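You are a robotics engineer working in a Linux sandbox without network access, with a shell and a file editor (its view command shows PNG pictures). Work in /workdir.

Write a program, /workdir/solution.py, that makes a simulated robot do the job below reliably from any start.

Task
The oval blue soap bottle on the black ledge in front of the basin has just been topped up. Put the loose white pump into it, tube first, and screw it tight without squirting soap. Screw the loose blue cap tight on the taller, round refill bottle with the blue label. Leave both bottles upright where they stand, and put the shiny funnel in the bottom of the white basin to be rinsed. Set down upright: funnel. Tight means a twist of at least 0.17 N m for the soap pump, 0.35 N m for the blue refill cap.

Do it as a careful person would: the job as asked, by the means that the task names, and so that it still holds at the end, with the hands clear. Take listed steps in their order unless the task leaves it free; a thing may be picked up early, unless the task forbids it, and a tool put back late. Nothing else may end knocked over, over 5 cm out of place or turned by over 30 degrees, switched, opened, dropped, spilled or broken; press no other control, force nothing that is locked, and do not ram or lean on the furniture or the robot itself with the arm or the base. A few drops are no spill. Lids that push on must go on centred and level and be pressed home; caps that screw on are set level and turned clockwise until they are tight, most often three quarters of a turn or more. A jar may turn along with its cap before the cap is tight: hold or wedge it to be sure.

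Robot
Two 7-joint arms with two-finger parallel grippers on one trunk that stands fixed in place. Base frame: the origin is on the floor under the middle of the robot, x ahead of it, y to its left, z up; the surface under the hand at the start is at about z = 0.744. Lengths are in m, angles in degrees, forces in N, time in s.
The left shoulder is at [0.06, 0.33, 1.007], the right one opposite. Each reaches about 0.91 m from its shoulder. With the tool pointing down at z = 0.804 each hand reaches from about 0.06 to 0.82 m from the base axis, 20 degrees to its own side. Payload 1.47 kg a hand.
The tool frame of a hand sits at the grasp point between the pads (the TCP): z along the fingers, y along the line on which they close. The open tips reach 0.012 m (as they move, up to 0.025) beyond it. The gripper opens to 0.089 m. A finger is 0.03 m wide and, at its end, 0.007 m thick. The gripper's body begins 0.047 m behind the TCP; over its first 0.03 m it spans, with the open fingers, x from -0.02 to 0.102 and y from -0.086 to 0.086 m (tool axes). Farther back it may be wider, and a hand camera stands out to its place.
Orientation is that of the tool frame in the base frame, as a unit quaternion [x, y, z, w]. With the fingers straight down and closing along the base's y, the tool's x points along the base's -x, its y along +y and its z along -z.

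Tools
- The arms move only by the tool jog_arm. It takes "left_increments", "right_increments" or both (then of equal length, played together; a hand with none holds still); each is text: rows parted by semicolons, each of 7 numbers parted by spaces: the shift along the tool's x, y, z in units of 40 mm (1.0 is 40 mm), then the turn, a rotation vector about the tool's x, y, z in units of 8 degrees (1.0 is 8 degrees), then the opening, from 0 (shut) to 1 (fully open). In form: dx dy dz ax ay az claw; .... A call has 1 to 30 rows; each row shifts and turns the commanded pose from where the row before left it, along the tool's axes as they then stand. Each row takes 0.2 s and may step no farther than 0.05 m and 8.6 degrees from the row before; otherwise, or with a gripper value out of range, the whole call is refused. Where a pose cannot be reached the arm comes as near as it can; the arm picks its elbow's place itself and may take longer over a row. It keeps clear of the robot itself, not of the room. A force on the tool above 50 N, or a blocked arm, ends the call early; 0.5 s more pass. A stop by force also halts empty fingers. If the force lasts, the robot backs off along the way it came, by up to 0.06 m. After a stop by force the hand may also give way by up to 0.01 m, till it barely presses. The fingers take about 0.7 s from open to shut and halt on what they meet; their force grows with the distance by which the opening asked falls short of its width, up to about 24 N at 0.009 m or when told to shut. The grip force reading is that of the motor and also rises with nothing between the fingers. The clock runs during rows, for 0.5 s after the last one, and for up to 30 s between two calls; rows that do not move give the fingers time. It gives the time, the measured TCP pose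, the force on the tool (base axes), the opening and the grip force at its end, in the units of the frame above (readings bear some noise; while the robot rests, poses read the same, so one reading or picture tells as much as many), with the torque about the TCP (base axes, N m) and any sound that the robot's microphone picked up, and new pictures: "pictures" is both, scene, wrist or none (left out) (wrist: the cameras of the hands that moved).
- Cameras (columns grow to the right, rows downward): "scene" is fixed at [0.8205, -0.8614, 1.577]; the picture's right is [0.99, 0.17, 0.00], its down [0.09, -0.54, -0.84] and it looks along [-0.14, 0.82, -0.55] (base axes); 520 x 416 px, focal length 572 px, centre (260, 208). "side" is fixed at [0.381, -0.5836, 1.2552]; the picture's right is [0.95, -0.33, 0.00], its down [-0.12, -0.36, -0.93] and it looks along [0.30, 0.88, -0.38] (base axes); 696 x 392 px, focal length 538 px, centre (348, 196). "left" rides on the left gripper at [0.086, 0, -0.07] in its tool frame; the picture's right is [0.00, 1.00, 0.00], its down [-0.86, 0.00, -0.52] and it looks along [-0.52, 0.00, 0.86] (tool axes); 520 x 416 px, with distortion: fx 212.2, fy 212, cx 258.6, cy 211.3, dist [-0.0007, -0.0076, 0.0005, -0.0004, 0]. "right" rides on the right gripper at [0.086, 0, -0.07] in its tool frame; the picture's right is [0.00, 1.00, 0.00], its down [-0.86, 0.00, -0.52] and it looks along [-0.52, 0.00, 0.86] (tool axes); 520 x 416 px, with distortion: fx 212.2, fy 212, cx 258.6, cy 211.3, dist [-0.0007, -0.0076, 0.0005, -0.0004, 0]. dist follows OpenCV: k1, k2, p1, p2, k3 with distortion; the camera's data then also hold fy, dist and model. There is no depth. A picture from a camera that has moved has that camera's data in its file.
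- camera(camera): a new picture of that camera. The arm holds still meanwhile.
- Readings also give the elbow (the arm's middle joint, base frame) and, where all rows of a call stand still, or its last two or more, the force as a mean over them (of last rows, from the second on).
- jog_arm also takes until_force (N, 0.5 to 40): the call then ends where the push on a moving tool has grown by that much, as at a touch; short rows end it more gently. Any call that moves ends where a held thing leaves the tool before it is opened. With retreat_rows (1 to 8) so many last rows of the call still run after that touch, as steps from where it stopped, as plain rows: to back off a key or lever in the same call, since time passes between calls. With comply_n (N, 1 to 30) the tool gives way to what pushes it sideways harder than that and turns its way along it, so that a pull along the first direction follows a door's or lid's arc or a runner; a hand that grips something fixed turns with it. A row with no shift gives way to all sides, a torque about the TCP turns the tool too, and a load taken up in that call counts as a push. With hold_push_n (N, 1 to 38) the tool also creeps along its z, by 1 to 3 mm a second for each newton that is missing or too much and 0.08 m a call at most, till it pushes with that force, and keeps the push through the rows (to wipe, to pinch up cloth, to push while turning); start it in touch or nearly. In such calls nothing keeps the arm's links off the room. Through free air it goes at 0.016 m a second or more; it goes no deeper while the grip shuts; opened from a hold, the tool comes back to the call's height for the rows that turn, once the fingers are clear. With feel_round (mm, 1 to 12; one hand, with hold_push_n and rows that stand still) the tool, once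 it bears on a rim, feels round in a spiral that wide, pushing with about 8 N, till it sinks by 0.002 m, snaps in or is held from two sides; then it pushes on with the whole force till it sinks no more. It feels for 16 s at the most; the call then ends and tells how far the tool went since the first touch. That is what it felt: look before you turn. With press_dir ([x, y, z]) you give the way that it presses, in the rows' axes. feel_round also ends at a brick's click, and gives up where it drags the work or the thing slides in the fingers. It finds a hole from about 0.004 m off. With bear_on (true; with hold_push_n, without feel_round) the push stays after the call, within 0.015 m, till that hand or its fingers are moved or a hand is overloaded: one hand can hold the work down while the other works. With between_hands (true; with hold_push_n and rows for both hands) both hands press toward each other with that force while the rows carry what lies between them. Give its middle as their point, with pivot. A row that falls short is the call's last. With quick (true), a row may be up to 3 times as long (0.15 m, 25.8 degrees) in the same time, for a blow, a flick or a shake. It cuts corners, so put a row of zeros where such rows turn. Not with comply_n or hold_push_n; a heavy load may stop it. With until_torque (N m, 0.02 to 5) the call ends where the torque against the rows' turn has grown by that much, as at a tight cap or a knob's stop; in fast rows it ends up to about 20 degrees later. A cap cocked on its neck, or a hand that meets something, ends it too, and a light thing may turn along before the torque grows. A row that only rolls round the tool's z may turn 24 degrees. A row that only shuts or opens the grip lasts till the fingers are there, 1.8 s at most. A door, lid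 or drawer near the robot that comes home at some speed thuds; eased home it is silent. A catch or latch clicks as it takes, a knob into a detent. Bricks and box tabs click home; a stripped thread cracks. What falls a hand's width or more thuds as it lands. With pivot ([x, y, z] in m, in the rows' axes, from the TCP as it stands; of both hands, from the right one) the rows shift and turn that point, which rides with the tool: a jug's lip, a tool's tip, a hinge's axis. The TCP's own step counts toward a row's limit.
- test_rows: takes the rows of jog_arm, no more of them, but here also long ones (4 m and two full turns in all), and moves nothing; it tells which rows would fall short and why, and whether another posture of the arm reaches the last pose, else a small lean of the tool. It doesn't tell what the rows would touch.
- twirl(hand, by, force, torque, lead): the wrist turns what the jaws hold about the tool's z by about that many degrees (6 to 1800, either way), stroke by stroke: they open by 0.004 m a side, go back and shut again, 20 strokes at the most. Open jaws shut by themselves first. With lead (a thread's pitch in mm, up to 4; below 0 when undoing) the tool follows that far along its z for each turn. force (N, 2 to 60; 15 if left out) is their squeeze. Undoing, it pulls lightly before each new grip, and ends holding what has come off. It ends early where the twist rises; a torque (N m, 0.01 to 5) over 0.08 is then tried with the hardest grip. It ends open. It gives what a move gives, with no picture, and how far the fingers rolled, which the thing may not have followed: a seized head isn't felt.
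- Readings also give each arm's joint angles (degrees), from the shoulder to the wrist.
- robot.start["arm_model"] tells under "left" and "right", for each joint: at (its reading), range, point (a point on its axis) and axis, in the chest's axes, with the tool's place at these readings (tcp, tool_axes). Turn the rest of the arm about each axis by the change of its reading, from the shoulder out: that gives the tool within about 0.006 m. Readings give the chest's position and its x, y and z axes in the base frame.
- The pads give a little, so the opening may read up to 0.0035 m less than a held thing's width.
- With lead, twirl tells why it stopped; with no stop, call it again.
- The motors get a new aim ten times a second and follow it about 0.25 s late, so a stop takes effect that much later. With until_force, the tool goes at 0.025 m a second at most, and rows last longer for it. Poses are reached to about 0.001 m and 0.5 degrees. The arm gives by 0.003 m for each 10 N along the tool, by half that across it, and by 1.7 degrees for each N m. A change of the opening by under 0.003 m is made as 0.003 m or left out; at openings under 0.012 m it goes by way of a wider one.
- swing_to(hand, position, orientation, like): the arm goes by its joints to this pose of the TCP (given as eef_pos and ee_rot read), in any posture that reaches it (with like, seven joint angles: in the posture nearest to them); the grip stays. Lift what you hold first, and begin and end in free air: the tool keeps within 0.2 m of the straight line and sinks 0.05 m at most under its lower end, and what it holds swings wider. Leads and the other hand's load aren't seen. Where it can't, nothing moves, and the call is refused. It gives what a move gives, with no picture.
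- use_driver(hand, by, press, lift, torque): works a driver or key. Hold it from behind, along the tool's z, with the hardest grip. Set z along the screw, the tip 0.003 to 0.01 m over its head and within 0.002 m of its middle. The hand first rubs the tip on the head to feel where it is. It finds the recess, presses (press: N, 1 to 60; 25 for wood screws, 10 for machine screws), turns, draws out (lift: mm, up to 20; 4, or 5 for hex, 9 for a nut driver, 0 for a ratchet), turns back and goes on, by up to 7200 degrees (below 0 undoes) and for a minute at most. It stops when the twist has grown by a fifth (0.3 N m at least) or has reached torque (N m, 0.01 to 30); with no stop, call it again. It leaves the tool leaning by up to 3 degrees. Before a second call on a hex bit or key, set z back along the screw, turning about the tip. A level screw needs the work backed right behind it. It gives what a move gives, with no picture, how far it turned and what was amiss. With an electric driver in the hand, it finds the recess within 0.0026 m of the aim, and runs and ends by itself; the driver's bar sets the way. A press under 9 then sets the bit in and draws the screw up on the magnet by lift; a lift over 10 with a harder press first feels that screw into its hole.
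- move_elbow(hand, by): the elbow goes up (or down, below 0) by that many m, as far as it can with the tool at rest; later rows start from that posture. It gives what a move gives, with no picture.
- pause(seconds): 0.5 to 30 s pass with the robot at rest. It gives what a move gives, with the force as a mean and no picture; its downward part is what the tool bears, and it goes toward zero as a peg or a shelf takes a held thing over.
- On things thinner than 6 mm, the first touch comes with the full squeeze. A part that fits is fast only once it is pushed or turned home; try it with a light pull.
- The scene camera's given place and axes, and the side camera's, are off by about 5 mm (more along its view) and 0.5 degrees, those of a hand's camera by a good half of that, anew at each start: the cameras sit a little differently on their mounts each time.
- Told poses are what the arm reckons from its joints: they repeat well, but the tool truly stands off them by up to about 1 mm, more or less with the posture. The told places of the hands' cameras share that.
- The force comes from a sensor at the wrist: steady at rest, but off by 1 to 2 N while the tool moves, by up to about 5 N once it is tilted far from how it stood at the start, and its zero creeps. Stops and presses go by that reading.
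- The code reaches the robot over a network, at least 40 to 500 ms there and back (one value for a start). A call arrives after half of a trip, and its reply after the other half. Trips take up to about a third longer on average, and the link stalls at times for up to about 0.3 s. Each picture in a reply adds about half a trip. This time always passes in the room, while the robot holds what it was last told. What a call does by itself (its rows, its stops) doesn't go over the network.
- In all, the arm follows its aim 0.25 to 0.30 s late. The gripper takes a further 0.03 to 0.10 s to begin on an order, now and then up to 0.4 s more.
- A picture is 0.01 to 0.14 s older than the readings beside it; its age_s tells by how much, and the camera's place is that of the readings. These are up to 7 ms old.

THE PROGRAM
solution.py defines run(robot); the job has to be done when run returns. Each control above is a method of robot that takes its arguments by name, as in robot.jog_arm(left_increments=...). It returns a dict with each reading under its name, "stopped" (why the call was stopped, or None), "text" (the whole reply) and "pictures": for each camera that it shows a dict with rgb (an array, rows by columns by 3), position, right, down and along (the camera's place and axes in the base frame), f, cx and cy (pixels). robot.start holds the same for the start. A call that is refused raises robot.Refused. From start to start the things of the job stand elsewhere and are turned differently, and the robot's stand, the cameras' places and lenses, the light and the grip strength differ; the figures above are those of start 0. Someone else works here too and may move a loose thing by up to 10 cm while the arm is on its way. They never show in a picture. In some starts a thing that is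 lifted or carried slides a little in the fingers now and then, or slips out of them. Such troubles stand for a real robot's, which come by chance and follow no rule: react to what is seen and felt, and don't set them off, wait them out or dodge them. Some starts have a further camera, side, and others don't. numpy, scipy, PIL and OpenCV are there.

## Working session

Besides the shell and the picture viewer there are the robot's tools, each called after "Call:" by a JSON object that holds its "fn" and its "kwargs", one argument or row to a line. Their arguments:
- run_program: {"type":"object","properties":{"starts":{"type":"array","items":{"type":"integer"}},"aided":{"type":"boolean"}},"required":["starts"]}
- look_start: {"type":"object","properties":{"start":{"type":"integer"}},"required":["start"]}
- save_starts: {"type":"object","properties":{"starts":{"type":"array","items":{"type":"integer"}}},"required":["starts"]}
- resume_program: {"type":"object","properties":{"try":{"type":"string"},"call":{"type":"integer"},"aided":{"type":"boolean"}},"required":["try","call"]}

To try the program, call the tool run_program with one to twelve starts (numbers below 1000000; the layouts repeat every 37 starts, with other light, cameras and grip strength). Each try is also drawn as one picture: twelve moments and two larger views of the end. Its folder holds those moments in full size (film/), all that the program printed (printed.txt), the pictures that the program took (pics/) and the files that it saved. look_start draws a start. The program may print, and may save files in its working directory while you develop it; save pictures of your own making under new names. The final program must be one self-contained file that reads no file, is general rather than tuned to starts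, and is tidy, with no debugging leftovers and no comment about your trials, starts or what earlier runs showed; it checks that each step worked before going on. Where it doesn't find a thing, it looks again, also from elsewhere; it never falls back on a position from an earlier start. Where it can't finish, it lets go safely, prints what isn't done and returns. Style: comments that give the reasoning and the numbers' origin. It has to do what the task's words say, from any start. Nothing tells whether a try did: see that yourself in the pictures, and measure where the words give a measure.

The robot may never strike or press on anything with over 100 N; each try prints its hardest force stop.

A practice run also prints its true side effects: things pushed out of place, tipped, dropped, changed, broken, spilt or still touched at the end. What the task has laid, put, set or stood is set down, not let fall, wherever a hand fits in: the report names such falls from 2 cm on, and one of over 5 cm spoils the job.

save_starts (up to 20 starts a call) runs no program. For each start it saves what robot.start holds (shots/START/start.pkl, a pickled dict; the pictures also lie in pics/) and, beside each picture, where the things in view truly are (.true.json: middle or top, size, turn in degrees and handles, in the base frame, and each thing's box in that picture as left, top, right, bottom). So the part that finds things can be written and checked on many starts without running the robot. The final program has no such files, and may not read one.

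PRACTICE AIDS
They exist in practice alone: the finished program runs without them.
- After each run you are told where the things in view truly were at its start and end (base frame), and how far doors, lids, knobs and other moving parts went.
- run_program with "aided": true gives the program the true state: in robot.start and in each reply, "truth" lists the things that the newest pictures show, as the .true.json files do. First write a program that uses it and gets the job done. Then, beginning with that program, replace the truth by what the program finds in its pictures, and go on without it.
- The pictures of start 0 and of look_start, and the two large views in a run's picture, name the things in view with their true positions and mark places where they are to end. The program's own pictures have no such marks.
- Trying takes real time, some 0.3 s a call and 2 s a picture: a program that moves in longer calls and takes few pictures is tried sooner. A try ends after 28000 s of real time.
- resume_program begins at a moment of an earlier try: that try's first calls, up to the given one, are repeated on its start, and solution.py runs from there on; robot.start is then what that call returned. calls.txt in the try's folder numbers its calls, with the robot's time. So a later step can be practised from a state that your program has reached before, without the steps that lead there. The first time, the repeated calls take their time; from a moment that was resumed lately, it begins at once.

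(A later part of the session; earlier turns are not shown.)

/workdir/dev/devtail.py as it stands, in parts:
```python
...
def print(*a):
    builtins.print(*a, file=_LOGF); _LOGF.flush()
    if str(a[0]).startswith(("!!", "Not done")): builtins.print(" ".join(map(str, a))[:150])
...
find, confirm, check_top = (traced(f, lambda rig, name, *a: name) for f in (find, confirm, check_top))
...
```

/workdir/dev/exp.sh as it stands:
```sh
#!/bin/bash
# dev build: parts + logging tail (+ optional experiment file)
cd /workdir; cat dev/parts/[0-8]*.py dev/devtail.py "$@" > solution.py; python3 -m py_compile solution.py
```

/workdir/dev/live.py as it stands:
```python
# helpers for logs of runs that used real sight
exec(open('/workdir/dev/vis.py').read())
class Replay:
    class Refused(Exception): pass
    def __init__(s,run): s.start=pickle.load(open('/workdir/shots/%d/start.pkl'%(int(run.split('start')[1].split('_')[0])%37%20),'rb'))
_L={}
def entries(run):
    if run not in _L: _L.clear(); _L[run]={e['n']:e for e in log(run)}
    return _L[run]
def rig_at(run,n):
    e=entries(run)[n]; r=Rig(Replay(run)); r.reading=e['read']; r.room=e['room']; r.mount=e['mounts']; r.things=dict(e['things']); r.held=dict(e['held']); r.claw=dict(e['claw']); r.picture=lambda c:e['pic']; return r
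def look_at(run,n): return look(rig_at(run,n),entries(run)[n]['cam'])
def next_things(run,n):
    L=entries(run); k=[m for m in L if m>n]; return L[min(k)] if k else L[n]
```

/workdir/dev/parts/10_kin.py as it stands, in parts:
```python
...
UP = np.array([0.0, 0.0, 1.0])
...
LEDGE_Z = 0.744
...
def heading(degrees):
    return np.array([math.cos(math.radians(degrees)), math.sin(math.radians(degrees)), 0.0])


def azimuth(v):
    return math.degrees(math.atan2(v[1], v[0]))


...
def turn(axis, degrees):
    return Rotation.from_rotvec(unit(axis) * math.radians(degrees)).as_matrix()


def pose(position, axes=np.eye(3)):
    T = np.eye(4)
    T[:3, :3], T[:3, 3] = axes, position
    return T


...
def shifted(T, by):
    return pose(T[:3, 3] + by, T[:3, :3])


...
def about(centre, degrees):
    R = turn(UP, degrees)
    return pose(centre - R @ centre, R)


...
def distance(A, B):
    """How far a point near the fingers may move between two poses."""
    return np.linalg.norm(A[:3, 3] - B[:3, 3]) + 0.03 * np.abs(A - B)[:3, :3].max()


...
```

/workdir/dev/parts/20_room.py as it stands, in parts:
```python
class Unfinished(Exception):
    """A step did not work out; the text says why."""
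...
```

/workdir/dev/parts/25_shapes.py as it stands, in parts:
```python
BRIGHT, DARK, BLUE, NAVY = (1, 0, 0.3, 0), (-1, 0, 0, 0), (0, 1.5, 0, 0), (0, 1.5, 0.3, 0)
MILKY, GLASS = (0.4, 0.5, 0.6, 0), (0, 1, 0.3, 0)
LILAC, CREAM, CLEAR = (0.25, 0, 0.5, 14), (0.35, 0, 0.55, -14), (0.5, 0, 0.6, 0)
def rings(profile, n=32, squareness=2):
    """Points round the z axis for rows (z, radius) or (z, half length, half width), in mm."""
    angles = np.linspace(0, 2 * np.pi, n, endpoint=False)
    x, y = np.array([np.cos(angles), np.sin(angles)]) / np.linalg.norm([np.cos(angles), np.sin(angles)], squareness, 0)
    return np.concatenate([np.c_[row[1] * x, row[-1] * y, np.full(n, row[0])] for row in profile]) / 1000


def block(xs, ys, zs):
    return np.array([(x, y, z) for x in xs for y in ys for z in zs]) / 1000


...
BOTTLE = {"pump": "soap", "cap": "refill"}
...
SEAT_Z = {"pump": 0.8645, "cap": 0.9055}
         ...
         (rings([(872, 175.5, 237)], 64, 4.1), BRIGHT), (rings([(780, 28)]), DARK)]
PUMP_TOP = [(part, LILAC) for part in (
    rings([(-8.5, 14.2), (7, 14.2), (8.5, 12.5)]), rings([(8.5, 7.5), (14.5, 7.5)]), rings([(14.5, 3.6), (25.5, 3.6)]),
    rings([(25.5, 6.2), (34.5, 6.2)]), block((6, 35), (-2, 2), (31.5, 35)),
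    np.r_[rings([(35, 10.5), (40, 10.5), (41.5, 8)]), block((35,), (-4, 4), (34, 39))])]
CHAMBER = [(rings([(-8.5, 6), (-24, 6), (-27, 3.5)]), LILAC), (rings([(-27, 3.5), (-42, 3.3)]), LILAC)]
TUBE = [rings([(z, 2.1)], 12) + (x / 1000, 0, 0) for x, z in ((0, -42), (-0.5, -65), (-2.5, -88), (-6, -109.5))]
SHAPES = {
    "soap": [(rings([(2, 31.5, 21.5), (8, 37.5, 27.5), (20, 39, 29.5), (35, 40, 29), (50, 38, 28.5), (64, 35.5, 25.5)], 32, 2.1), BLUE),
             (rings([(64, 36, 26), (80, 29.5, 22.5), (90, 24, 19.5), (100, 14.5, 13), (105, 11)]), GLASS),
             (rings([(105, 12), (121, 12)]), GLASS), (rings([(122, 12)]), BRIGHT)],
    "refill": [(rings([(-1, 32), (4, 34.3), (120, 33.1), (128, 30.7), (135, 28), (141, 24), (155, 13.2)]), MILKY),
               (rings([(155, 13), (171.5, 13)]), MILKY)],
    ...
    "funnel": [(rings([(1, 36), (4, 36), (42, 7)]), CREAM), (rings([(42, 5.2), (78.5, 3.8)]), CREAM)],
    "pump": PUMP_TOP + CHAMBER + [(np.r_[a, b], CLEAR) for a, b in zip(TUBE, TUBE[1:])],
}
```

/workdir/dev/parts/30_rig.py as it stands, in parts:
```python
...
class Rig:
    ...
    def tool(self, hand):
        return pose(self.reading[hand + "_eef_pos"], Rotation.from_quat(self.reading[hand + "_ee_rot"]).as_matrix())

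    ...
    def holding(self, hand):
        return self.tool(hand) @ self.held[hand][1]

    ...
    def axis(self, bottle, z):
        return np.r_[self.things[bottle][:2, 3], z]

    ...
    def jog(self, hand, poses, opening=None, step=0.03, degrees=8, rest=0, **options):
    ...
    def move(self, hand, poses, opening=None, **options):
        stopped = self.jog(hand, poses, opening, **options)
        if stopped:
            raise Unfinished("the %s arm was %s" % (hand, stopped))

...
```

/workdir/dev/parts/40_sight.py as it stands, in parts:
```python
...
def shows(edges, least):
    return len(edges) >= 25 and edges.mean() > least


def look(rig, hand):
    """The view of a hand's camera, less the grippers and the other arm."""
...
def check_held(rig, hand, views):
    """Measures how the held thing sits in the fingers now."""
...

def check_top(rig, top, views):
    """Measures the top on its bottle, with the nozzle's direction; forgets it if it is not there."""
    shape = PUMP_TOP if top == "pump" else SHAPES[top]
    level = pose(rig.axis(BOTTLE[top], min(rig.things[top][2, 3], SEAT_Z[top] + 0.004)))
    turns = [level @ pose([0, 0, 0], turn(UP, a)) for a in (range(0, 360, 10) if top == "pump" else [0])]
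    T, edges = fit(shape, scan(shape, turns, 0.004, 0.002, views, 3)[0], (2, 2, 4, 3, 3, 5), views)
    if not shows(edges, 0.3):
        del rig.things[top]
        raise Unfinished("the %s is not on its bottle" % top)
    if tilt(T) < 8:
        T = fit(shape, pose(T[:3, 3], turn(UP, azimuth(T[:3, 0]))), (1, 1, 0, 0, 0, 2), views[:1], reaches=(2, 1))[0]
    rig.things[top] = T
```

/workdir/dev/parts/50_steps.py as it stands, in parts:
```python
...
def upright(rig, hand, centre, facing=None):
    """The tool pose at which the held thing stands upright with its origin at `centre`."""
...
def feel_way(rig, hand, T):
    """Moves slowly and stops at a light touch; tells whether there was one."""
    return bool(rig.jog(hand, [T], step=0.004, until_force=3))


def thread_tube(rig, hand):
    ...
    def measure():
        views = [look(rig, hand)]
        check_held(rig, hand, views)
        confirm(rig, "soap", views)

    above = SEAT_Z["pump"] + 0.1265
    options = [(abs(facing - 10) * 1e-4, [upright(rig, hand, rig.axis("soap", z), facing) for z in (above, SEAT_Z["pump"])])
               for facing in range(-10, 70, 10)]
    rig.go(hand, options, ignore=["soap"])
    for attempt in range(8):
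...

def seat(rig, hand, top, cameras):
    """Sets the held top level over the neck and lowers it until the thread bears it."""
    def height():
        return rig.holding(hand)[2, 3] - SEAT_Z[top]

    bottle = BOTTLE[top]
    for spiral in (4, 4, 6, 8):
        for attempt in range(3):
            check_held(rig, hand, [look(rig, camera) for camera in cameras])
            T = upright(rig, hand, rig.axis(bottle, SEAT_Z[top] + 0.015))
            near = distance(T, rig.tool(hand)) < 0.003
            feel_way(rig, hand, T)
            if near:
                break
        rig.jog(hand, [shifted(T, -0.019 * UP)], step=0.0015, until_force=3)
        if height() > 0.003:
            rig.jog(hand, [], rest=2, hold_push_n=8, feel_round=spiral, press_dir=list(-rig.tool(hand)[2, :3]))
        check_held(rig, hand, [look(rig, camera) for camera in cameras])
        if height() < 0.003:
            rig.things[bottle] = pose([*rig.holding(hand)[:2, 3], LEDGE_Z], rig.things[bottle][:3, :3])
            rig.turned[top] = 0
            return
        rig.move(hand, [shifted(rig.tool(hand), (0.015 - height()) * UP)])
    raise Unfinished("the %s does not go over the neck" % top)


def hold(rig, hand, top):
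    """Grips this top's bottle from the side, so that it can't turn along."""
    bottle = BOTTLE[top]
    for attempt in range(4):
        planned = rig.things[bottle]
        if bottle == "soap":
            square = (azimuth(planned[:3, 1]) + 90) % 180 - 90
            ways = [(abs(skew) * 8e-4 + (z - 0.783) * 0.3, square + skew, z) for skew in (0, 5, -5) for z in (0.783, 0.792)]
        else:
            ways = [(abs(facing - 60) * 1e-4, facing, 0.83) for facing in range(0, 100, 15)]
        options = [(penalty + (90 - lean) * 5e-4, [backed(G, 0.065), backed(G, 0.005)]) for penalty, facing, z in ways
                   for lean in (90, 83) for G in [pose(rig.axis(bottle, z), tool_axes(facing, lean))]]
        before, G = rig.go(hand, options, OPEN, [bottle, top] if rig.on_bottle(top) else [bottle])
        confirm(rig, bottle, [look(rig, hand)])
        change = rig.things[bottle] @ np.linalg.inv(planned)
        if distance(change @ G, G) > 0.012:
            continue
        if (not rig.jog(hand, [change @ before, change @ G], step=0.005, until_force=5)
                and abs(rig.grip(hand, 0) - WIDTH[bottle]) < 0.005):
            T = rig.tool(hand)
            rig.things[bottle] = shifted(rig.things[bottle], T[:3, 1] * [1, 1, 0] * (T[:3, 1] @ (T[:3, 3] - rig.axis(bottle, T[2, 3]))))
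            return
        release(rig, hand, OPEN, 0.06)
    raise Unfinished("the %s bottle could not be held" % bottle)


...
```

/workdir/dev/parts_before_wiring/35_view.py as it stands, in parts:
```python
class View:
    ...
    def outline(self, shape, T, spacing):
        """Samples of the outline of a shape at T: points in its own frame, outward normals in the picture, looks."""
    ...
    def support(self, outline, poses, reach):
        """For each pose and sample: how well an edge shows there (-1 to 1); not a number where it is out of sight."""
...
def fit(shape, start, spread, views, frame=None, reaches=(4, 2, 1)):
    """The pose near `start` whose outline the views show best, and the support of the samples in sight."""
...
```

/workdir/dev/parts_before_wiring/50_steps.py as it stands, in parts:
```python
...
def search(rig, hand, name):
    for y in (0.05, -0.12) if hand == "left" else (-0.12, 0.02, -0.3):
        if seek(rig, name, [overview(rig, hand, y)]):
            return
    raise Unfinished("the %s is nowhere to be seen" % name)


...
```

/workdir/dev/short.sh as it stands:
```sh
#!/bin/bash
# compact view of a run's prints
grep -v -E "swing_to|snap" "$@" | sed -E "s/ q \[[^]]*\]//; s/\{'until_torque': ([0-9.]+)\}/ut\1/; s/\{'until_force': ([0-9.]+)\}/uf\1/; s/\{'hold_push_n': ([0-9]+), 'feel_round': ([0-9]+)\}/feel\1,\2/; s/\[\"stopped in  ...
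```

```bash
cd /workdir && python3 - <<'E'
import sys,re; sys.path.insert(0,'dev'); from rep import rep
rep('25_shapes.py','''PUMP_TOP = [(part, LILAC) for part in (
    rings([(-8.5, 14.2), (7, 14.2), (8.5, 12.5)]), rings([(8.5, 7.5), (14.5, 7.5)]), rings([(14.5, 3.6), (25.5, 3.6)]),
    rings([(25.5, 6.2), (34.5, 6.2)]), block((6, 35), (-2, 2), (31.5, 35)),
    np.r_[rings([(35, 10.5), (40, 10.5), (41.5, 8)]), block((35,), (-4, 4), (34, 39))])]
CHAMBER = [(rings([(-8.5, 6), (-24, 6), (-27, 3.5)]), LILAC), (rings([(-27, 3.5), (-42, 3.3)]), LILAC)]
TUBE = [rings([(z, 2.1)], 12)''','''COLLAR = [(rings(profile), LILAC) for profile in ([(-8.5, 14.5), (7, 14.5), (8.5, 12.7)], [(8.5, 7.6), (14.5, 7.6)],
                                                  [(14.5, 3.7), (25.5, 3.7)], [(25.5, 6.3), (34.5, 6.3)])]
HEAD = [(block((6, 35.7), (-2, 2), (31.5, 35)), LILAC),
        (np.r_[rings([(35, 10.7), (40, 10.7), (41.5, 8.2)]), block((35.7,), (-4.1, 4.1), (34, 39))], LILAC)]
CHAMBER = [(rings([(-8.5, 6.1), (-24, 6.1), (-27, 3.6)]), LILAC), (rings([(-27, 3.6), (-42, 3.4)]), LILAC)]
TUBE = [rings([(z, 2.15)], 12)''')
rep('25_shapes.py','"pump": PUMP_TOP + CHAMBER','"pump": COLLAR + HEAD + CHAMBER')
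rep('25_shapes.py','(rings([(105, 12), (121, 12)]), GLASS), (rings([(122, 12)]), BRIGHT)]','(rings([(105, 12), (121.5, 12)]), GLASS), (rings([(122.5, 12)]), BRIGHT)]')
s=open('dev/parts/40_sight.py').read()
s=s[:s.index('def check_top')]+'''def check_top(rig, top, views):
    """Measures the top on its bottle, and in the first view the nozzle's direction; forgets it if it is not there."""
    known = rig.things[top]
    level = pose(rig.axis(BOTTLE[top], min(known[2, 3], SEAT_Z[top] + 0.004)), turn(UP, azimuth(known[:3, 0])))
    T, edges = fit(COLLAR if top == "pump" else SHAPES[top], level, (2, 2, 4, 4, 4, 0), views, reaches=(8, 4, 2, 1))
    if not shows(edges, 0.3):
        del rig.things[top]
        raise Unfinished("the %s is not on its bottle" % top)
    if T[2, 3] < SEAT_Z[top] + 0.003:
        T = pose(T[:3, 3], level[:3, :3])

    def score(degrees):
        P = T @ about(np.zeros(3), degrees)
        return np.nansum(views[0].support(views[0].outline(COLLAR + HEAD, P, 2), P[None], 1) - 0.5) + 3 * (abs(degrees) <= 10)

    rig.things[top] = T @ about(np.zeros(3), max(range(-180, 180, 5), key=score)) if top == "pump" else T
'''
open('dev/parts/40_sight.py','w').write(s)
s=open('dev/parts/50_steps.py').read()
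a,b=s.index('def seat('),s.index('def hold(')
s=s[:a]+'''def seat(rig, hand, top, cameras):
    """Sets the held top level over the neck and lowers it until the thread bears it."""
    def height():
        return rig.holding(hand)[2, 3] - SEAT_Z[top]

    bottle = BOTTLE[top]
    for spacing in (0.0007, 0.0009, 0.0012):
        for attempt in range(3):
            check_held(rig, hand, [look(rig, camera) for camera in cameras])
            T = upright(rig, hand, rig.axis(bottle, SEAT_Z[top] + 0.015))
            near = distance(T, rig.tool(hand)) < 0.003
            feel_way(rig, hand, T)
            if near:
                break
        for k in range(14):
            aim = shifted(T, spacing * math.sqrt(k) * heading(137.5 * k))
            rig.jog(hand, [aim, shifted(aim, -0.019 * UP)], step=0.0015, until_force=3)
            if height() < 0.006:
                check_held(rig, hand, [look(rig, camera) for camera in cameras])
            if height() < 0.003:
                rig.things[bottle] = pose([*rig.holding(hand)[:2, 3], LEDGE_Z], rig.things[bottle][:3, :3])
                rig.turned[top] = 0
                return
            rig.move(hand, [shifted(rig.tool(hand), (0.015 - height()) * UP)])
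    raise Unfinished("the %s does not go over the neck" % top)


'''+s[b:]
open('dev/parts/50_steps.py','w').write(s)
E
dev/exp.sh; W=200 dev/short.sh runs/026_start9/log.txt | sed -n '/== close_refill/,$p' | cut -c1-150
```

```text
== close_refill cpu 26
== hold right cap cpu 26
#224 383.1 right [0.5071 -0.0571 0.8302] F [-0.6 -0.4 0.7] M [-0.12 0.09 0.02] w 0.0889 0.1 
 confirm refill 0.41/280 [ 0.539 -0.0004 0.744 ] az -1 tilt 0.0 d [-0.2 0.9 0. ] ERR [-0. -0.4 0. ] tilt 0 
#226 386.6 right uf5 [0.536 -0.0047 0.8299] F [-0.9 -0.8 0.7] M [-0.13 0.11 0.01] w 0.0889 0.0 
#227 388.4 right [0.5362 -0.0052 0.8301] F [-0.4 -0.8 0.5] M [-0.04 0.05 0.01] w 0.0636 28.1 
== take left cap cpu 28
#233 399.7 left [0.492 0.2993 0.8522] F [0.4 -0.1 0.1] M [0.02 0.06 0.0] w 0.0449 0.1 
 confirm cap 0.68/57 [0.4982 0.2899 0.744 ] az -1 tilt 0.0 d [-3. -0.1 0. ] ERR [-1.8 -0.1 0. ] tilt 0 
#235 402.7 left uf5 [0.4944 0.2942 0.798] F [0.3 0.0 0.1] M [0.0 0.05 0.01] w 0.0449 0.0 
 confirm cap 0.61/79 [0.4991 0.29 0.744 ] az -1 tilt 0.0 d [0.8 0.2 0. ] ERR [-0.9 0. 0. ] tilt 0 
#237 404.4 left uf5 [0.497 0.2916 0.7738] F [0.1 -0.3 0.3] M [0.05 0.03 0.02] w 0.0449 0.1 
#238 405.7 left [0.4969 0.2914 0.7738] F [0.0 -0.3 0.3] M [0.05 0.02 0.02] w 0.032 27.5 
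#239 407.9 left [0.4962 0.2918 0.8234] F [0.3 -0.2 0.2] M [0.05 0.05 0.01] w 0.032 27.7 
#244 417.5 left [0.537 -0.0016 0.9752] F [0.3 -0.3 -0.4] M [0.06 0.01 0.03] w 0.032 27.6 
#245 419.3 left uf3 [0.5371 -0.0011 0.9554] F [0.2 -0.3 0.0] M [0.06 0.03 0.04] w 0.032 27.7 
== seat left cap cpu 31
 check_held cap 0.49/146 [0.5406 0.0006 0.925 ] az 75 tilt 4.6 d [ 1.3 0.2 -0.6] ERR [0.6 0.6 0. ] tilt 0 
#248 420.6 left uf3 [0.5369 -0.0002 0.9514] F [-0.1 0.0 0.0] M [0.01 -0.01 0.02] w 0.032 27.8 
 check_held cap 0.54/166 [ 0.5382 -0.0006 0.92 ] az 75 tilt 2.8 d [-0.4 -0.3 -0.9] ERR [-0.8 -0.6 -0. ] tilt 5 
#251 421.7 left uf3 [0.537 -0.0007 0.9525] F [0.2 -0.1 0.0] M [0.03 0.03 0.02] w 0.032 28.1 
#252 425.1 left uf3 [0.5357 -0.0001 0.9361] F [0.9 -0.5 0.4] M [0.14 -0.07 0.01] w 0.032 27.5 STOP14
 check_held cap 0.60/174 [0.5386 0.001 0.9053] az 75 tilt 1.3 d [0.1 0.5 0.6] ERR [ 0.6 -0. 0.3] tilt 0 
== stroke left cap cpu 31
#255 431.2 left ut0.12 [0.5387 0.0037 0.9347] F [-0.1 -1.9 3.0] M [0.06 -0.28 0.03] w 0.032 27.5 
#256 437.1 left ut0.12 [0.5408 -0.0007 0.9338] F [-2.3 -1.2 5.4] M [-0.1 0.14 0.05] w 0.032 28.3 
#257 438.5 left ut0.12 [0.5404 -0.001 0.9339] F [-2.0 -0.8 5.5] M [-0.2 0.31 0.03] w 0.0324 28.2 
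stroke 249.95750918618927 249.95750918618927 0.0
#258 440.1 left [0.5404 -0.0012 0.9335] F [0.0 0.0 0.0] M [0.02 0.0 0.01] w 0.0425 0.0 
#259 441.1 left [0.5413 -0.0017 0.962] F [-0.1 -0.3 -0.3] M [0.05 0.0 0.01] w 0.0425 0.1 
== regrip left cap cpu 31
#261 447.0 left [0.5391 0.0011 0.9589] F [-0.1 -0.2 -0.1] M [0.04 -0.01 0.02] w 0.0425 0.1 
 check_top cap 0.62/234 [0.5376 0.0017 0.9028] az 2 tilt 0.0 d [-0.6 0.4 -0.4] ERR [-1.4 0.7 -0.2] tilt 0 
#264 449.5 left uf3 [0.538 0.002 0.9299] F [0.2 -0.4 0.0] M [0.06 0.04 0.02] w 0.0425 0.1 
#265 450.5 left [0.5376 0.0015 0.9301] F [-0.2 -0.1 0.3] M [0.02 0.03 0.02] w 0.032 28.4 
== stroke left cap cpu 32
#266 456.3 left ut0.12 [0.5381 0.0016 0.9291] F [3.3 -0.9 -0.1] M [0.08 -0.11 0.06] w 0.032 27.4 
#267 459.5 left ut0.12 [0.5382 0.0004 0.9283] F [0.6 -0.2 -0.2] M [-0.03 0.02 -0.21] w 0.032 27.8 STOP13
#268 460.7 left [0.5379 0.001 0.9285] F [1.7 -1.9 0.0] M [-0.15 0.02 0.26] w 0.0324 27.6 
#269 461.9 left [0.5374 0.0015 0.9288] F [2.2 -2.6 0.1] M [-0.17 0.01 0.3] w 0.0324 28.3 
#270 463.1 left [0.5374 0.0014 0.9287] F [2.3 -2.9 -0.1] M [-0.17 0.03 0.35] w 0.0324 28.1 
#271 464.3 left [0.537 0.0021 0.9284] F [3.0 -3.4 0.2] M [-0.15 0.01 0.45] w 0.0324 28.0 
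stroke 188.17273547838238 438.13024466457165 0.33
#272 465.3 left [0.5364 0.0019 0.9292] F [0.2 -0.6 -0.1] M [0.1 0.02 0.01] w 0.0425 0.0 
#273 466.3 left [0.5364 0.0019 0.9589] F [0.3 -0.4 -0.1] M [0.06 0.05 0.01] w 0.0425 0.0 
== regrip left cap cpu 32
#275 472.3 left [0.5385 0.0001 0.9567] F [0.1 -0.4 0.2] M [0.07 0.02 0.02] w 0.0425 0.0 
 check_top cap 0.61/232 [0.5366 0.0024 0.9012] az -1 tilt 0.0 d [-0.6 0.1 0.1] ERR [-0.4 0.4 0.2] tilt 0 
#278 474.8 left uf3 [0.5364 0.0029 0.928] F [0.3 -0.5 0.4] M [0.09 0.04 0.02] w 0.0425 0.0 
#279 476.4 left [0.5363 0.0028 0.9283] F [-0.3 -1.2 0.5] M [0.09 0.07 0.02] w 0.0328 27.6 
== stroke left cap cpu 33
#280 477.3 left ut0.12 [0.5364 0.0027 0.9284] F [0.2 -0.2 0.0] M [0.13 -0.02 -0.37] w 0.0324 27.9 STOP2
#281 478.5 left [0.5368 0.0027 0.9285] F [0.3 -1.3 0.4] M [0.14 -0.05 0.22] w 0.0324 27.7 
#282 479.7 left [0.5363 0.0031 0.9284] F [2.4 -1.7 1.8] M [0.25 -0.17 0.4] w 0.0324 27.7 
#283 480.9 left [0.5367 0.0027 0.9282] F [2.0 -0.9 1.7] M [0.18 -0.18 0.38] w 0.0324 27.8 
#284 482.1 left [0.5367 0.0029 0.9282] F [2.1 -1.2 2.9] M [0.19 -0.24 0.55] w 0.032 27.9 
#285 483.4 left [0.5367 0.0029 0.9281] F [2.7 -1.5 2.3] M [0.15 -0.28 0.55] w 0.0324 27.9 
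stroke 14.791562973193322 452.92180763776497 0.53
#286 484.4 left [0.5355 0.003 0.9275] F [0.3 -0.3 -0.1] M [0.06 0.04 0.02] w 0.0425 0.1 
#287 485.4 left [0.5352 0.0032 0.9574] F [0.1 -0.4 -0.2] M [0.06 0.02 0.02] w 0.0425 0.0 
#288 486.4 right [0.5351 -0.0038 0.8303] F [-0.7 -0.6 0.5] M [-0.1 0.07 0.02] w 0.0889 0.0 
#289 487.7 right [0.5001 -0.0643 0.8305] F [-0.7 -0.4 0.8] M [-0.13 0.1 0.0] w 0.0889 0.2 
== rinse_funnel cpu 33
== take left funnel cpu 36
#290 491.6 left [0.5351 0.003 0.9576] F [0.1 -0.4 -0.1] M [0.06 0.03 0.02] w 0.0238 0.0 
#295 501.4 left [0.5177 0.3836 0.8814] F [0.1 -0.5 0.0] M [0.08 0.02 0.01] w 0.0238 0.2 
 confirm funnel 0.74/101 [0.5046 0.4037 0.744 ] az -1 tilt 0.0 d [-1.2 -0.3 0. ] ERR [0.1 0. 0. ] tilt 0 
#297 504.0 left uf5 [0.5085 0.3964 0.8414] F [0.1 -0.4 0.2] M [0.05 0.01 0.02] w 0.0238 0.1 
 confirm funnel 0.73/94 [0.504 0.4036 0.744 ] az -1 tilt 0.0 d [-0.6 -0.1 0. ] ERR [-0.5 -0. 0. ] tilt 0 
#299 505.5 left uf5 [0.5056 0.4013 0.824] F [0.1 -0.6 0.1] M [0.1 0.0 0.01] w 0.0238 0.0 
#300 506.5 left [0.5056 0.4006 0.824] F [0.2 -0.4 0.0] M [0.06 0.04 0.02] w 0.0109 27.6 
#301 511.0 left [0.5054 0.4008 0.983] F [0.2 -0.5 -0.2] M [0.08 0.03 0.01] w 0.0109 28.1 
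#304 517.2 left [0.7339 0.2954 0.9601] F [0.4 -0.1 0.3] M [0.05 0.06 0.01] w 0.0109 28.4 
#305 519.0 left [0.7341 0.2953 0.8835] F [0.4 -0.3 0.1] M [0.05 0.06 0.01] w 0.0109 27.9 
#306 523.1 left uf2.5 [0.7343 0.2949 0.8623] F [0.2 -0.4 0.2] M [0.08 0.05 0.03] w 0.0109 27.8 STOP18
 check_held funnel 0.55/102 [0.7354 0.294 0.7806] az -166 tilt 1.4 d [-1.2 1.2 -1.7] ERR [-1.3 0.4 -1.4] tilt 1 
#308 524.5 left [0.7344 0.2961 0.8626] F [0.4 -0.4 0.2] M [0.07 0.06 0.02] w 0.0402 0.0 
#309 525.5 left [0.7195 0.31 0.919] F [0.3 -0.6 -0.2] M [0.07 0.06 0.03] w 0.0402 0.0 
 confirm funnel 0.52/101 [0.7364 0.2961 0.78 ] az 0 tilt 0.0 d [1. 2.1 0. ] ERR [-2.3 2.4 -1. ] tilt 3 
#311 527.8 left [0.719 0.3101 0.968] F [0.3 -0.6 0.4] M [0.1 0.07 0.03] w 0.0402 0.0 
#315 536.8 right [0.4991 -0.0646 0.9699] F [-0.8 -0.8 0.7] M [-0.12 0.09 0.02] w 0.0889 0.1 
cpu 37.521026606
```

Call:
{"fn": "run_program", "kwargs": {
  "starts": [9,2,3,5],
  "aided": true
}}

```text
start 9: the program ran to its end; ended at 340 s after 194 calls; force stops 0; side effects: none; picture: runs/027_start9/film.png
truly, at the start (base frame, m): blue soap bottle middle [0.516, 0.207, 0.805], turned -96.0 degrees; soap refill bottle middle [0.539, 0.0, 0.83], turned 14.0 degrees; funnel middle [0.498, 0.404, 0.783], turned 177.0 degrees; basin top [0.766, 0.22, 0.78], turned -90.0 degrees; blue refill cap middle [0.5, 0.29, 0.753], turned -90.0 degrees; soap pump head middle [0.504, 0.089, 0.755], slid to -0.0 (shut 0.0, open 0.011); soap pump middle [0.538, 0.165, 0.758], turned -19.0 degrees
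truly, at the end (base frame, m): blue soap bottle middle [0.518, 0.208, 0.805], turned -94.0 degrees; soap refill bottle middle [0.539, -0.001, 0.83], turned 14.0 degrees; funnel middle [0.745, 0.296, 0.821], turned 28.0 degrees; basin top [0.766, 0.22, 0.78], turned -90.0 degrees; spare pump head middle [0.521, -0.401, 0.895], slid to -0.0 (shut 0.0, open 0.011); soap pump head middle [0.514, 0.216, 0.895], slid to -0.0 (shut 0.0, open 0.011); spare pump middle [0.53, -0.4, 0.813], turned -82.0 degrees; soap pump middle [0.518, 0.208, 0.813], turned -155.0 degrees; clear spare bottle middle [0.53, -0.4, 0.805], turned -82.0 degrees; blue refill cap middle [0.539, -0.001, 0.91], turned -94.0 degrees
truly, parts that move: soap pump head slides from 0 (shut) to 11 (open) mm: -0 at the start, -0 to -0 on the way, -0 at the end; spare pump head slides from 0 (shut) to 11 (open) mm: -0 at the start, -0 to -0 on the way, -0 at the end; tap knob turns from 0 (shut) to 90 (open) degrees: 0 at the start, 0 to 0 on the way, 0 at the end

start 2: the program ran to its end; ended at 365 s after 209 calls; force stops 0; side effects: none; picture: runs/027_start2/film.png
truly, at the start (base frame, m): blue soap bottle middle [0.616, 0.207, 0.805], turned -96.0 degrees; soap refill bottle middle [0.635, 0.039, 0.83], turned 126.0 degrees; funnel middle [0.601, 0.409, 0.783], turned -22.0 degrees; basin top [0.866, 0.22, 0.78], turned -90.0 degrees; blue refill cap middle [0.6, 0.29, 0.753], turned -90.0 degrees; soap pump head middle [0.604, 0.089, 0.755], slid to -0.0 (shut 0.0, open 0.011); soap pump middle [0.638, 0.165, 0.758], turned -19.0 degrees
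truly, at the end (base frame, m): blue soap bottle middle [0.617, 0.208, 0.805], turned -94.0 degrees; soap refill bottle middle [0.636, 0.039, 0.83], turned 126.0 degrees; funnel middle [0.834, 0.29, 0.821], turned -158.0 degrees; basin top [0.866, 0.22, 0.78], turned -90.0 degrees; soap pump head middle [0.613, 0.215, 0.895], slid to -0.0 (shut 0.0, open 0.011)
truly, parts that move: soap pump head slides from 0 (shut) to 11 (open) mm: -0 at the start, -0 to -0 on the way, -0 at the end; spare pump head slides from 0 (shut) to 11 (open) mm: -0 at the start, -0 to -0 on the way, -0 at the end; tap knob turns from 0 (shut) to 90 (open) degrees: 0 at the start, 0 to 0 on the way, 0 at the end

start 3: the program ran to its end; ended at 424 s after 238 calls; force stops 0; side effects: none; picture: runs/027_start3/film.png
truly, at the start (base frame, m): blue soap bottle middle [0.566, 0.257, 0.805], turned -96.0 degrees; soap refill bottle middle [0.59, 0.013, 0.83], turned 55.0 degrees; funnel middle [0.612, 0.474, 0.783], turned -117.0 degrees; basin top [0.816, 0.27, 0.78], turned -90.0 degrees; blue refill cap middle [0.55, 0.34, 0.753], turned -90.0 degrees; soap pump middle [0.588, 0.215, 0.758], turned -19.0 degrees; soap pump head middle [0.554, 0.139, 0.755], slid to -0.0 (shut 0.0, open 0.011); spare pump head middle [0.571, -0.351, 0.895], slid to -0.0 (shut 0.0, open 0.011); spare pump middle [0.58, -0.35, 0.813], turned -82.0 degrees; clear spare bottle middle [0.58, -0.35, 0.805], turned -82.0 degrees
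truly, at the end (base frame, m): blue soap bottle middle [0.571, 0.256, 0.805], turned -97.0 degrees; soap refill bottle middle [0.59, 0.014, 0.83], turned 56.0 degrees; funnel middle [0.786, 0.338, 0.82], turned -163.0 degrees; basin top [0.816, 0.27, 0.78], turned -90.0 degrees; spare pump head middle [0.571, -0.351, 0.895], slid to -0.0 (shut 0.0, open 0.011); soap pump head middle [0.566, 0.263, 0.895], slid to -0.0 (shut 0.0, open 0.011); spare pump middle [0.58, -0.35, 0.813], turned -82.0 degrees; soap pump middle [0.571, 0.256, 0.813], turned -147.0 degrees
truly, parts that move: soap pump head slides from 0 (shut) to 11 (open) mm: -0 at the start, -0 to -0 on the way, -0 at the end; spare pump head slides from 0 (shut) to 11 (open) mm: -0 at the start, -0 to -0 on the way, -0 at the end; tap knob turns from 0 (shut) to 90 (open) degrees: 0 at the start, 0 to 0 on the way, 0 at the end

start 5: the program ran to its end; ended at 412 s after 233 calls; force stops 0; side effects: none; picture: runs/027_start5/film.png
truly, at the start (base frame, m): blue soap bottle middle [0.616, 0.207, 0.805], turned -96.0 degrees; soap refill bottle middle [0.622, -0.024, 0.83], turned -129.0 degrees; funnel middle [0.678, 0.414, 0.783], turned 106.0 degrees; basin top [0.866, 0.22, 0.78], turned -90.0 degrees; blue refill cap middle [0.6, 0.29, 0.753], turned -90.0 degrees
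truly, at the end (base frame, m): blue soap bottle middle [0.617, 0.206, 0.805], turned -96.0 degrees; soap refill bottle middle [0.622, -0.021, 0.83], turned -135.0 degrees; funnel middle [0.843, 0.3, 0.821], turned 81.0 degrees; basin top [0.866, 0.22, 0.78], turned -90.0 degrees; soap pump head middle [0.615, 0.215, 0.895], slid to -0.0 (shut 0.0, open 0.011)
truly, parts that move: spare pump head slides from 0 (shut) to 11 (open) mm: -0 at the start, -0 to -0 on the way, -0 at the end; tap knob turns from 0 (shut) to 90 (open) degrees: 0 at the start, 0 to 0 on the way, 0 at the end; soap pump head slides from 0 (shut) to 11 (open) mm: -0 at the start, -0 to -0 on the way, -0 at the end
!! #186 rinse_funnel the funnel is not where it was
```

```bash
cd /workdir && cat > dev/summ.py <<'E'
import sys,re,numpy as np,glob
def num(s): return [float(x) for x in re.findall(r'-?\d+\.?\d*',s)]
for d in sorted(sys.argv[1:]):
    L=open(d+'/log.txt').read().split('\n'); out=[]; sec=''; pecks=0; odd=[]; fmax=0; 
    for l in L:
        if l.startswith('=='):
            if sec.startswith('seat'): out.append('%s:%d'%(sec.split()[2],pecks))
            sec=l[3:]; pecks=0
        elif l.startswith('stroke'): a=num(l); out.append('%d/%.2f'%(a[1],a[2]) if a[2] else '%d'%a[1])
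        elif l.startswith(('!!','Not done')): odd.append(l[:110])
        elif l.startswith('#') and ' F ' in l:
            if 'stopped in row' in l and 'until_force' in l:
                if sec.startswith('seat'): pecks+=1
                elif "2.5}" not in l: odd.append(l.split()[0]+' touch in '+sec.split()[0])
            F=np.linalg.norm(num(re.search(r' F (\[.*?\])',l).group(1))); fmax=max(fmax,F)
            m=re.search(r'leant|sound|thud|blocked|crack|short',l)
            if m: odd.append(l.split()[0]+' '+l[max(0,m.start()-30):m.end()+50])
        elif 'refused' in l: odd.append(l[:70])
        elif l.startswith('   '):
            w=l.split(); m=re.search(r'ERR (\[.*?\])',l); s=re.search(r'(\d\.\d\d)/(\d+)',l)
            if m and np.linalg.norm(num(m.group(1)))>(4.5 if w[1]=='funnel' else 3): odd.append('%s %s err %s %s'%(w[0],w[1],m.group(1),s and s.group(0)))
            elif s and w[0]!='find' and float(s.group(1))<dict(soap=.3,refill=.3).get(w[1],.42): odd.append('%s %s weak %s'%(w[0],w[1],s.group(0)))
    print(d.split('/')[-1],' '.join(out),'Fmax %.0f'%fmax,L[-2][:7]); 
    for o in odd: print('      ',o)
E
python3 dev/summ.py runs/027* | cut -c1-200
```

```text
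027_start2 pump:1 289 479 533/0.28 cap:1 80 270 457/0.48 Fmax 4 cpu 29.
027_start3 pump:14 279 469 533/0.24 cap:4 199 389 447/0.50 Fmax 5 cpu 26.
027_start5 pump:3 279 533/0.25 cap:2 129 259 389 451/0.55 Fmax 5 cpu 41.
       confirm funnel weak 0.11/56
       !! #186 rinse_funnel the funnel is not where it was
027_start9 pump:2 280 460 532/0.25 cap:1 260 449/0.45 Fmax 8 cpu 25.
       check_top pump weak 0.38/317
       check_top pump weak 0.41/312
       check_top pump weak 0.41/314
```

```bash
cd /workdir && W=200 dev/short.sh runs/027_start3/log.txt | sed -n '/== thread_tube/,/== hold/p' | cut -c1-135; W=200 dev/short.sh runs/027_start3/log.txt | sed -n '/== seat left/,/== stroke/p' | cut -c1-135
```

```text
== thread_tube right cpu 12
#40 79.9 right [0.5516 0.2538 0.9977] F [-0.9 0.4 1.1] M [0.0 0.18 -0.03] w 0.0277 28.0 
 check_held pump 0.60/205 [0.566 0.2561 0.989 ] az -64 tilt 0.2 d [ 0.7 -0.2 -1.6] ERR [ 0. -0.4 0.5] tilt 0 
 confirm soap 0.46/130 [0.5662 0.2561 0.744 ] az 84 tilt 0.0 d [ 0.9 -0. 0. ] ERR [ 0.2 -0.9 0. ] tilt 0 
#42 81.1 right [0.5544 0.2474 0.9917] F [-1.1 0.9 1.4] M [-0.02 0.22 -0.1] w 0.0277 27.9 
 check_held pump 0.60/203 [0.5688 0.2497 0.9829] az -63 tilt 0.3 d [-0. -0.1 -0.1] ERR [ 0.8 -0.9 0.4] tilt 0 
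 confirm soap 0.46/129 [0.5668 0.2555 0.744 ] az 84 tilt 0.0 d [ 0.6 -0.6 0. ] ERR [ 0.8 -1.5 0. ] tilt 0 
#44 83.5 right uf3 [0.5549 0.2487 0.9673] F [-1.1 0.5 1.3] M [0.0 0.21 -0.04] w 0.0277 28.2 
 check_held pump 0.60/189 [0.5692 0.2509 0.9583] az -63 tilt 0.4 d [-0. 0.1 -0.1] ERR [-0.3 -0.1 0.8] tilt 1 
 confirm soap 0.48/112 [0.5669 0.2565 0.744 ] az 84 tilt 0.0 d [0.1 1. 0. ] ERR [ 0.9 -0.5 0. ] tilt 0 
#46 86.5 right uf3 [0.5532 0.2542 0.9291] F [-1.1 0.5 1.4] M [-0.01 0.22 -0.05] w 0.0277 28.5 
 check_held pump 0.58/160 [0.5679 0.2565 0.92 ] az -64 tilt 0.4 d [ 0.3 0.1 -0.2] ERR [-0.1 -0.5 -0.5] tilt 0 
 confirm soap 0.34/84 [0.5641 0.2563 0.744 ] az 84 tilt 0.0 d [-2.7 -0.2 0. ] ERR [-1.9 -0.7 0. ] tilt 0 
#48 89.2 right uf3 [0.5484 0.2543 0.8949] F [-1.2 0.7 1.7] M [-0.03 0.26 -0.07] w 0.0277 27.4 
== seat right pump cpu 12
 check_held pump 0.52/147 [0.5631 0.2567 0.886 ] az -64 tilt 0.4 d [0.1 0.1 0.1] ERR [ 0.1 -0.3 -0.5] tilt 0 
#50 90.6 right uf3 [0.5493 0.2544 0.8879] F [-1.0 0.4 1.5] M [0.0 0.24 -0.03] w 0.0277 28.0 
 check_held pump 0.50/146 [0.5641 0.2568 0.8787] az -62 tilt 0.8 d [ 0. -0. -0.4] ERR [ 0.6 -0.2 -0.8] tilt 1 
#52 91.8 right uf3 [0.5492 0.2542 0.889] F [-1.1 0.6 1.4] M [-0.01 0.22 -0.05] w 0.0277 28.0 
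#53 94.2 right uf3 [0.5505 0.2543 0.882] F [-1.2 0.5 1.2] M [-0.01 0.18 -0.06] w 0.0277 28.0 STOP9
#54 95.0 right [0.5509 0.2536 0.8888] F [-0.9 0.6 1.2] M [-0.02 0.21 -0.05] w 0.0277 27.8 
#55 97.6 right uf3 [0.5484 0.2554 0.8826] F [-1.2 0.6 2.2] M [0.0 0.18 -0.06] w 0.0277 27.6 STOP10
#56 98.5 right [0.5479 0.2553 0.8887] F [-1.0 0.6 1.3] M [0.0 0.19 -0.05] w 0.0277 28.2 
#57 101.0 right uf3 [0.5498 0.2528 0.8826] F [-1.1 0.6 2.2] M [0.0 0.22 -0.03] w 0.0277 27.7 STOP9
#58 101.9 right [0.5498 0.2528 0.8886] F [-1.0 0.5 1.3] M [-0.01 0.22 -0.04] w 0.0277 27.9 
#59 104.5 right uf3 [0.5508 0.2544 0.8822] F [-1.0 0.5 1.7] M [-0.01 0.26 -0.05] w 0.0277 28.0 STOP10
#60 105.4 right [0.551 0.2545 0.889] F [-1.0 0.3 1.2] M [0.0 0.19 -0.01] w 0.0277 27.8 
#61 108.1 right uf3 [0.5481 0.2543 0.8827] F [-1.0 0.3 2.2] M [0.01 0.2 -0.02] w 0.0277 27.9 STOP10
#62 109.0 right [0.548 0.2545 0.8886] F [-1.0 0.5 1.2] M [-0.01 0.19 -0.04] w 0.0277 28.0 
#63 111.5 right uf3 [0.5507 0.2527 0.8828] F [-1.5 0.7 2.0] M [0.0 0.19 -0.05] w 0.0277 27.8 STOP9
#64 112.4 right [0.5511 0.2527 0.8887] F [-1.1 0.4 1.1] M [-0.01 0.18 -0.05] w 0.0277 28.0 
#65 115.1 right uf3 [0.5493 0.2556 0.8829] F [-1.2 0.7 2.1] M [0.0 0.19 -0.03] w 0.0277 27.7 STOP11
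#66 116.2 right [0.5492 0.2556 0.8885] F [-1.1 0.6 1.5] M [-0.01 0.21 -0.07] w 0.0277 27.7 
#67 118.8 right uf3 [0.5489 0.253 0.8832] F [-1.5 0.6 2.3] M [0.0 0.22 -0.04] w 0.0277 27.6 STOP10
#68 119.7 right [0.5487 0.2525 0.888] F [-0.8 0.4 1.4] M [0.0 0.22 0.0] w 0.0277 27.4 
#69 122.5 right uf3 [0.5513 0.2549 0.8828] F [-0.9 0.1 2.0] M [-0.02 0.21 -0.06] w 0.0277 27.5 STOP11
#70 123.4 right [0.551 0.2548 0.8891] F [-1.0 0.3 1.3] M [-0.01 0.2 -0.01] w 0.0277 27.7 
#71 126.1 right uf3 [0.5484 0.2545 0.883] F [-1.0 0.7 2.3] M [-0.02 0.21 -0.08] w 0.0277 27.4 STOP10
#72 127.0 right [0.548 0.2544 0.8881] F [-1.2 0.3 1.4] M [-0.01 0.22 -0.04] w 0.0277 27.7 
#73 129.7 right uf3 [0.5506 0.2522 0.8834] F [-1.3 0.4 2.3] M [-0.01 0.21 -0.03] w 0.0277 28.0 STOP10
#74 130.6 right [0.5506 0.2521 0.8882] F [-1.1 0.2 1.3] M [-0.01 0.21 -0.02] w 0.0277 27.8 
#75 133.1 right uf3 [0.5498 0.2568 0.8845] F [-1.0 0.5 2.5] M [-0.01 0.22 -0.01] w 0.0277 27.7 STOP10
#76 134.0 right [0.5498 0.2568 0.8881] F [-1.3 0.7 1.4] M [-0.01 0.21 -0.07] w 0.0277 27.8 
#77 137.0 right uf3 [0.5487 0.2528 0.8836] F [-0.7 0.4 2.6] M [0.0 0.22 -0.03] w 0.0277 27.8 STOP12
#78 137.9 right [0.5476 0.2522 0.8885] F [-0.8 0.8 1.7] M [0.0 0.24 -0.05] w 0.0277 27.7 
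#79 141.9 right uf3 [0.5527 0.2537 0.8746] F [-0.9 0.3 2.4] M [0.01 0.3 0.0] w 0.0277 28.2 STOP16
 check_held pump 0.50/138 [0.5667 0.256 0.8642] az -63 tilt 1.3 d [-0.7 0. -1. ] ERR [ 0.2 -0.5 -1.2] tilt 2 
#81 143.2 right [0.5527 0.2537 0.8746] F [-1.2 0.4 1.5] M [0.01 0.22 -0.02] w 0.0446 0.0 
#82 144.5 right [0.4943 0.2429 0.8854] F [-1.2 0.5 2.0] M [-0.01 0.28 -0.05] w 0.0446 0.0 
== hold right pump cpu 13
== seat left cap cpu 20
 check_held cap 0.53/132 [0.5875 0.0112 0.9287] az 104 tilt 3.4 d [-1. -1.8 3.3] ERR [-0.5 0.2 0.7] tilt 1 
#158 284.1 left uf3 [0.5862 0.0078 0.9476] F [0.8 0.5 0.0] M [-0.06 0.11 0.08] w 0.032 27.5 
 check_held cap 0.51/131 [0.5887 0.0119 0.9194] az 104 tilt 0.8 d [-0.2 -0.4 -1.6] ERR [ 0.7 -0.1 0.4] tilt 2 
#161 285.5 left uf3 [0.5868 0.0087 0.9487] F [0.7 0.8 0.0] M [-0.09 0.08 0.05] w 0.032 27.4 
#162 287.5 left uf3 [0.5866 0.0095 0.9442] F [0.6 0.6 1.3] M [-0.07 0.1 0.08] w 0.032 28.1 STOP7
#163 288.4 left [0.5868 0.0097 0.9483] F [0.9 0.6 0.1] M [-0.07 0.12 0.08] w 0.032 27.6 
#164 290.5 left uf3 [0.5855 0.0091 0.9444] F [0.6 0.5 0.8] M [-0.09 0.11 0.06] w 0.032 27.8 STOP7
#165 291.4 left [0.5859 0.0096 0.9484] F [0.9 0.7 0.2] M [-0.09 0.12 0.08] w 0.032 27.7 
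#166 293.7 left uf3 [0.5867 0.0079 0.944] F [0.6 0.4 0.9] M [-0.09 0.1 0.07] w 0.032 28.0 STOP8
#167 294.6 left [0.5865 0.0081 0.9482] F [0.8 0.7 0.4] M [-0.11 0.12 0.06] w 0.032 27.8 
#168 298.4 left uf3 [0.5881 0.0091 0.9332] F [1.1 0.8 0.8] M [-0.23 0.01 0.09] w 0.032 27.7 STOP15
 check_held cap 0.61/182 [0.5905 0.013 0.9045] az 104 tilt 0.5 d [ 0.1 0.2 -0.4] ERR [ 0.5 -0. -0.5] tilt 1 
== stroke left cap cpu 21
```

```bash
cd /workdir && python3 - <<'E'
import sys,re; sys.path.insert(0,'dev'); from rep import rep
rep('50_steps.py','''        confirm(rig, "soap", views)

    above =''','''        confirm(rig, "soap", views)
        seen.append(rig.things["soap"][:3, 3])
        rig.things["soap"] = pose(np.median(seen[-5:], 0), rig.things["soap"][:3, :3])

    seen = []
    above =''')
E
dev/exp.sh
```

```text
(no output)
```

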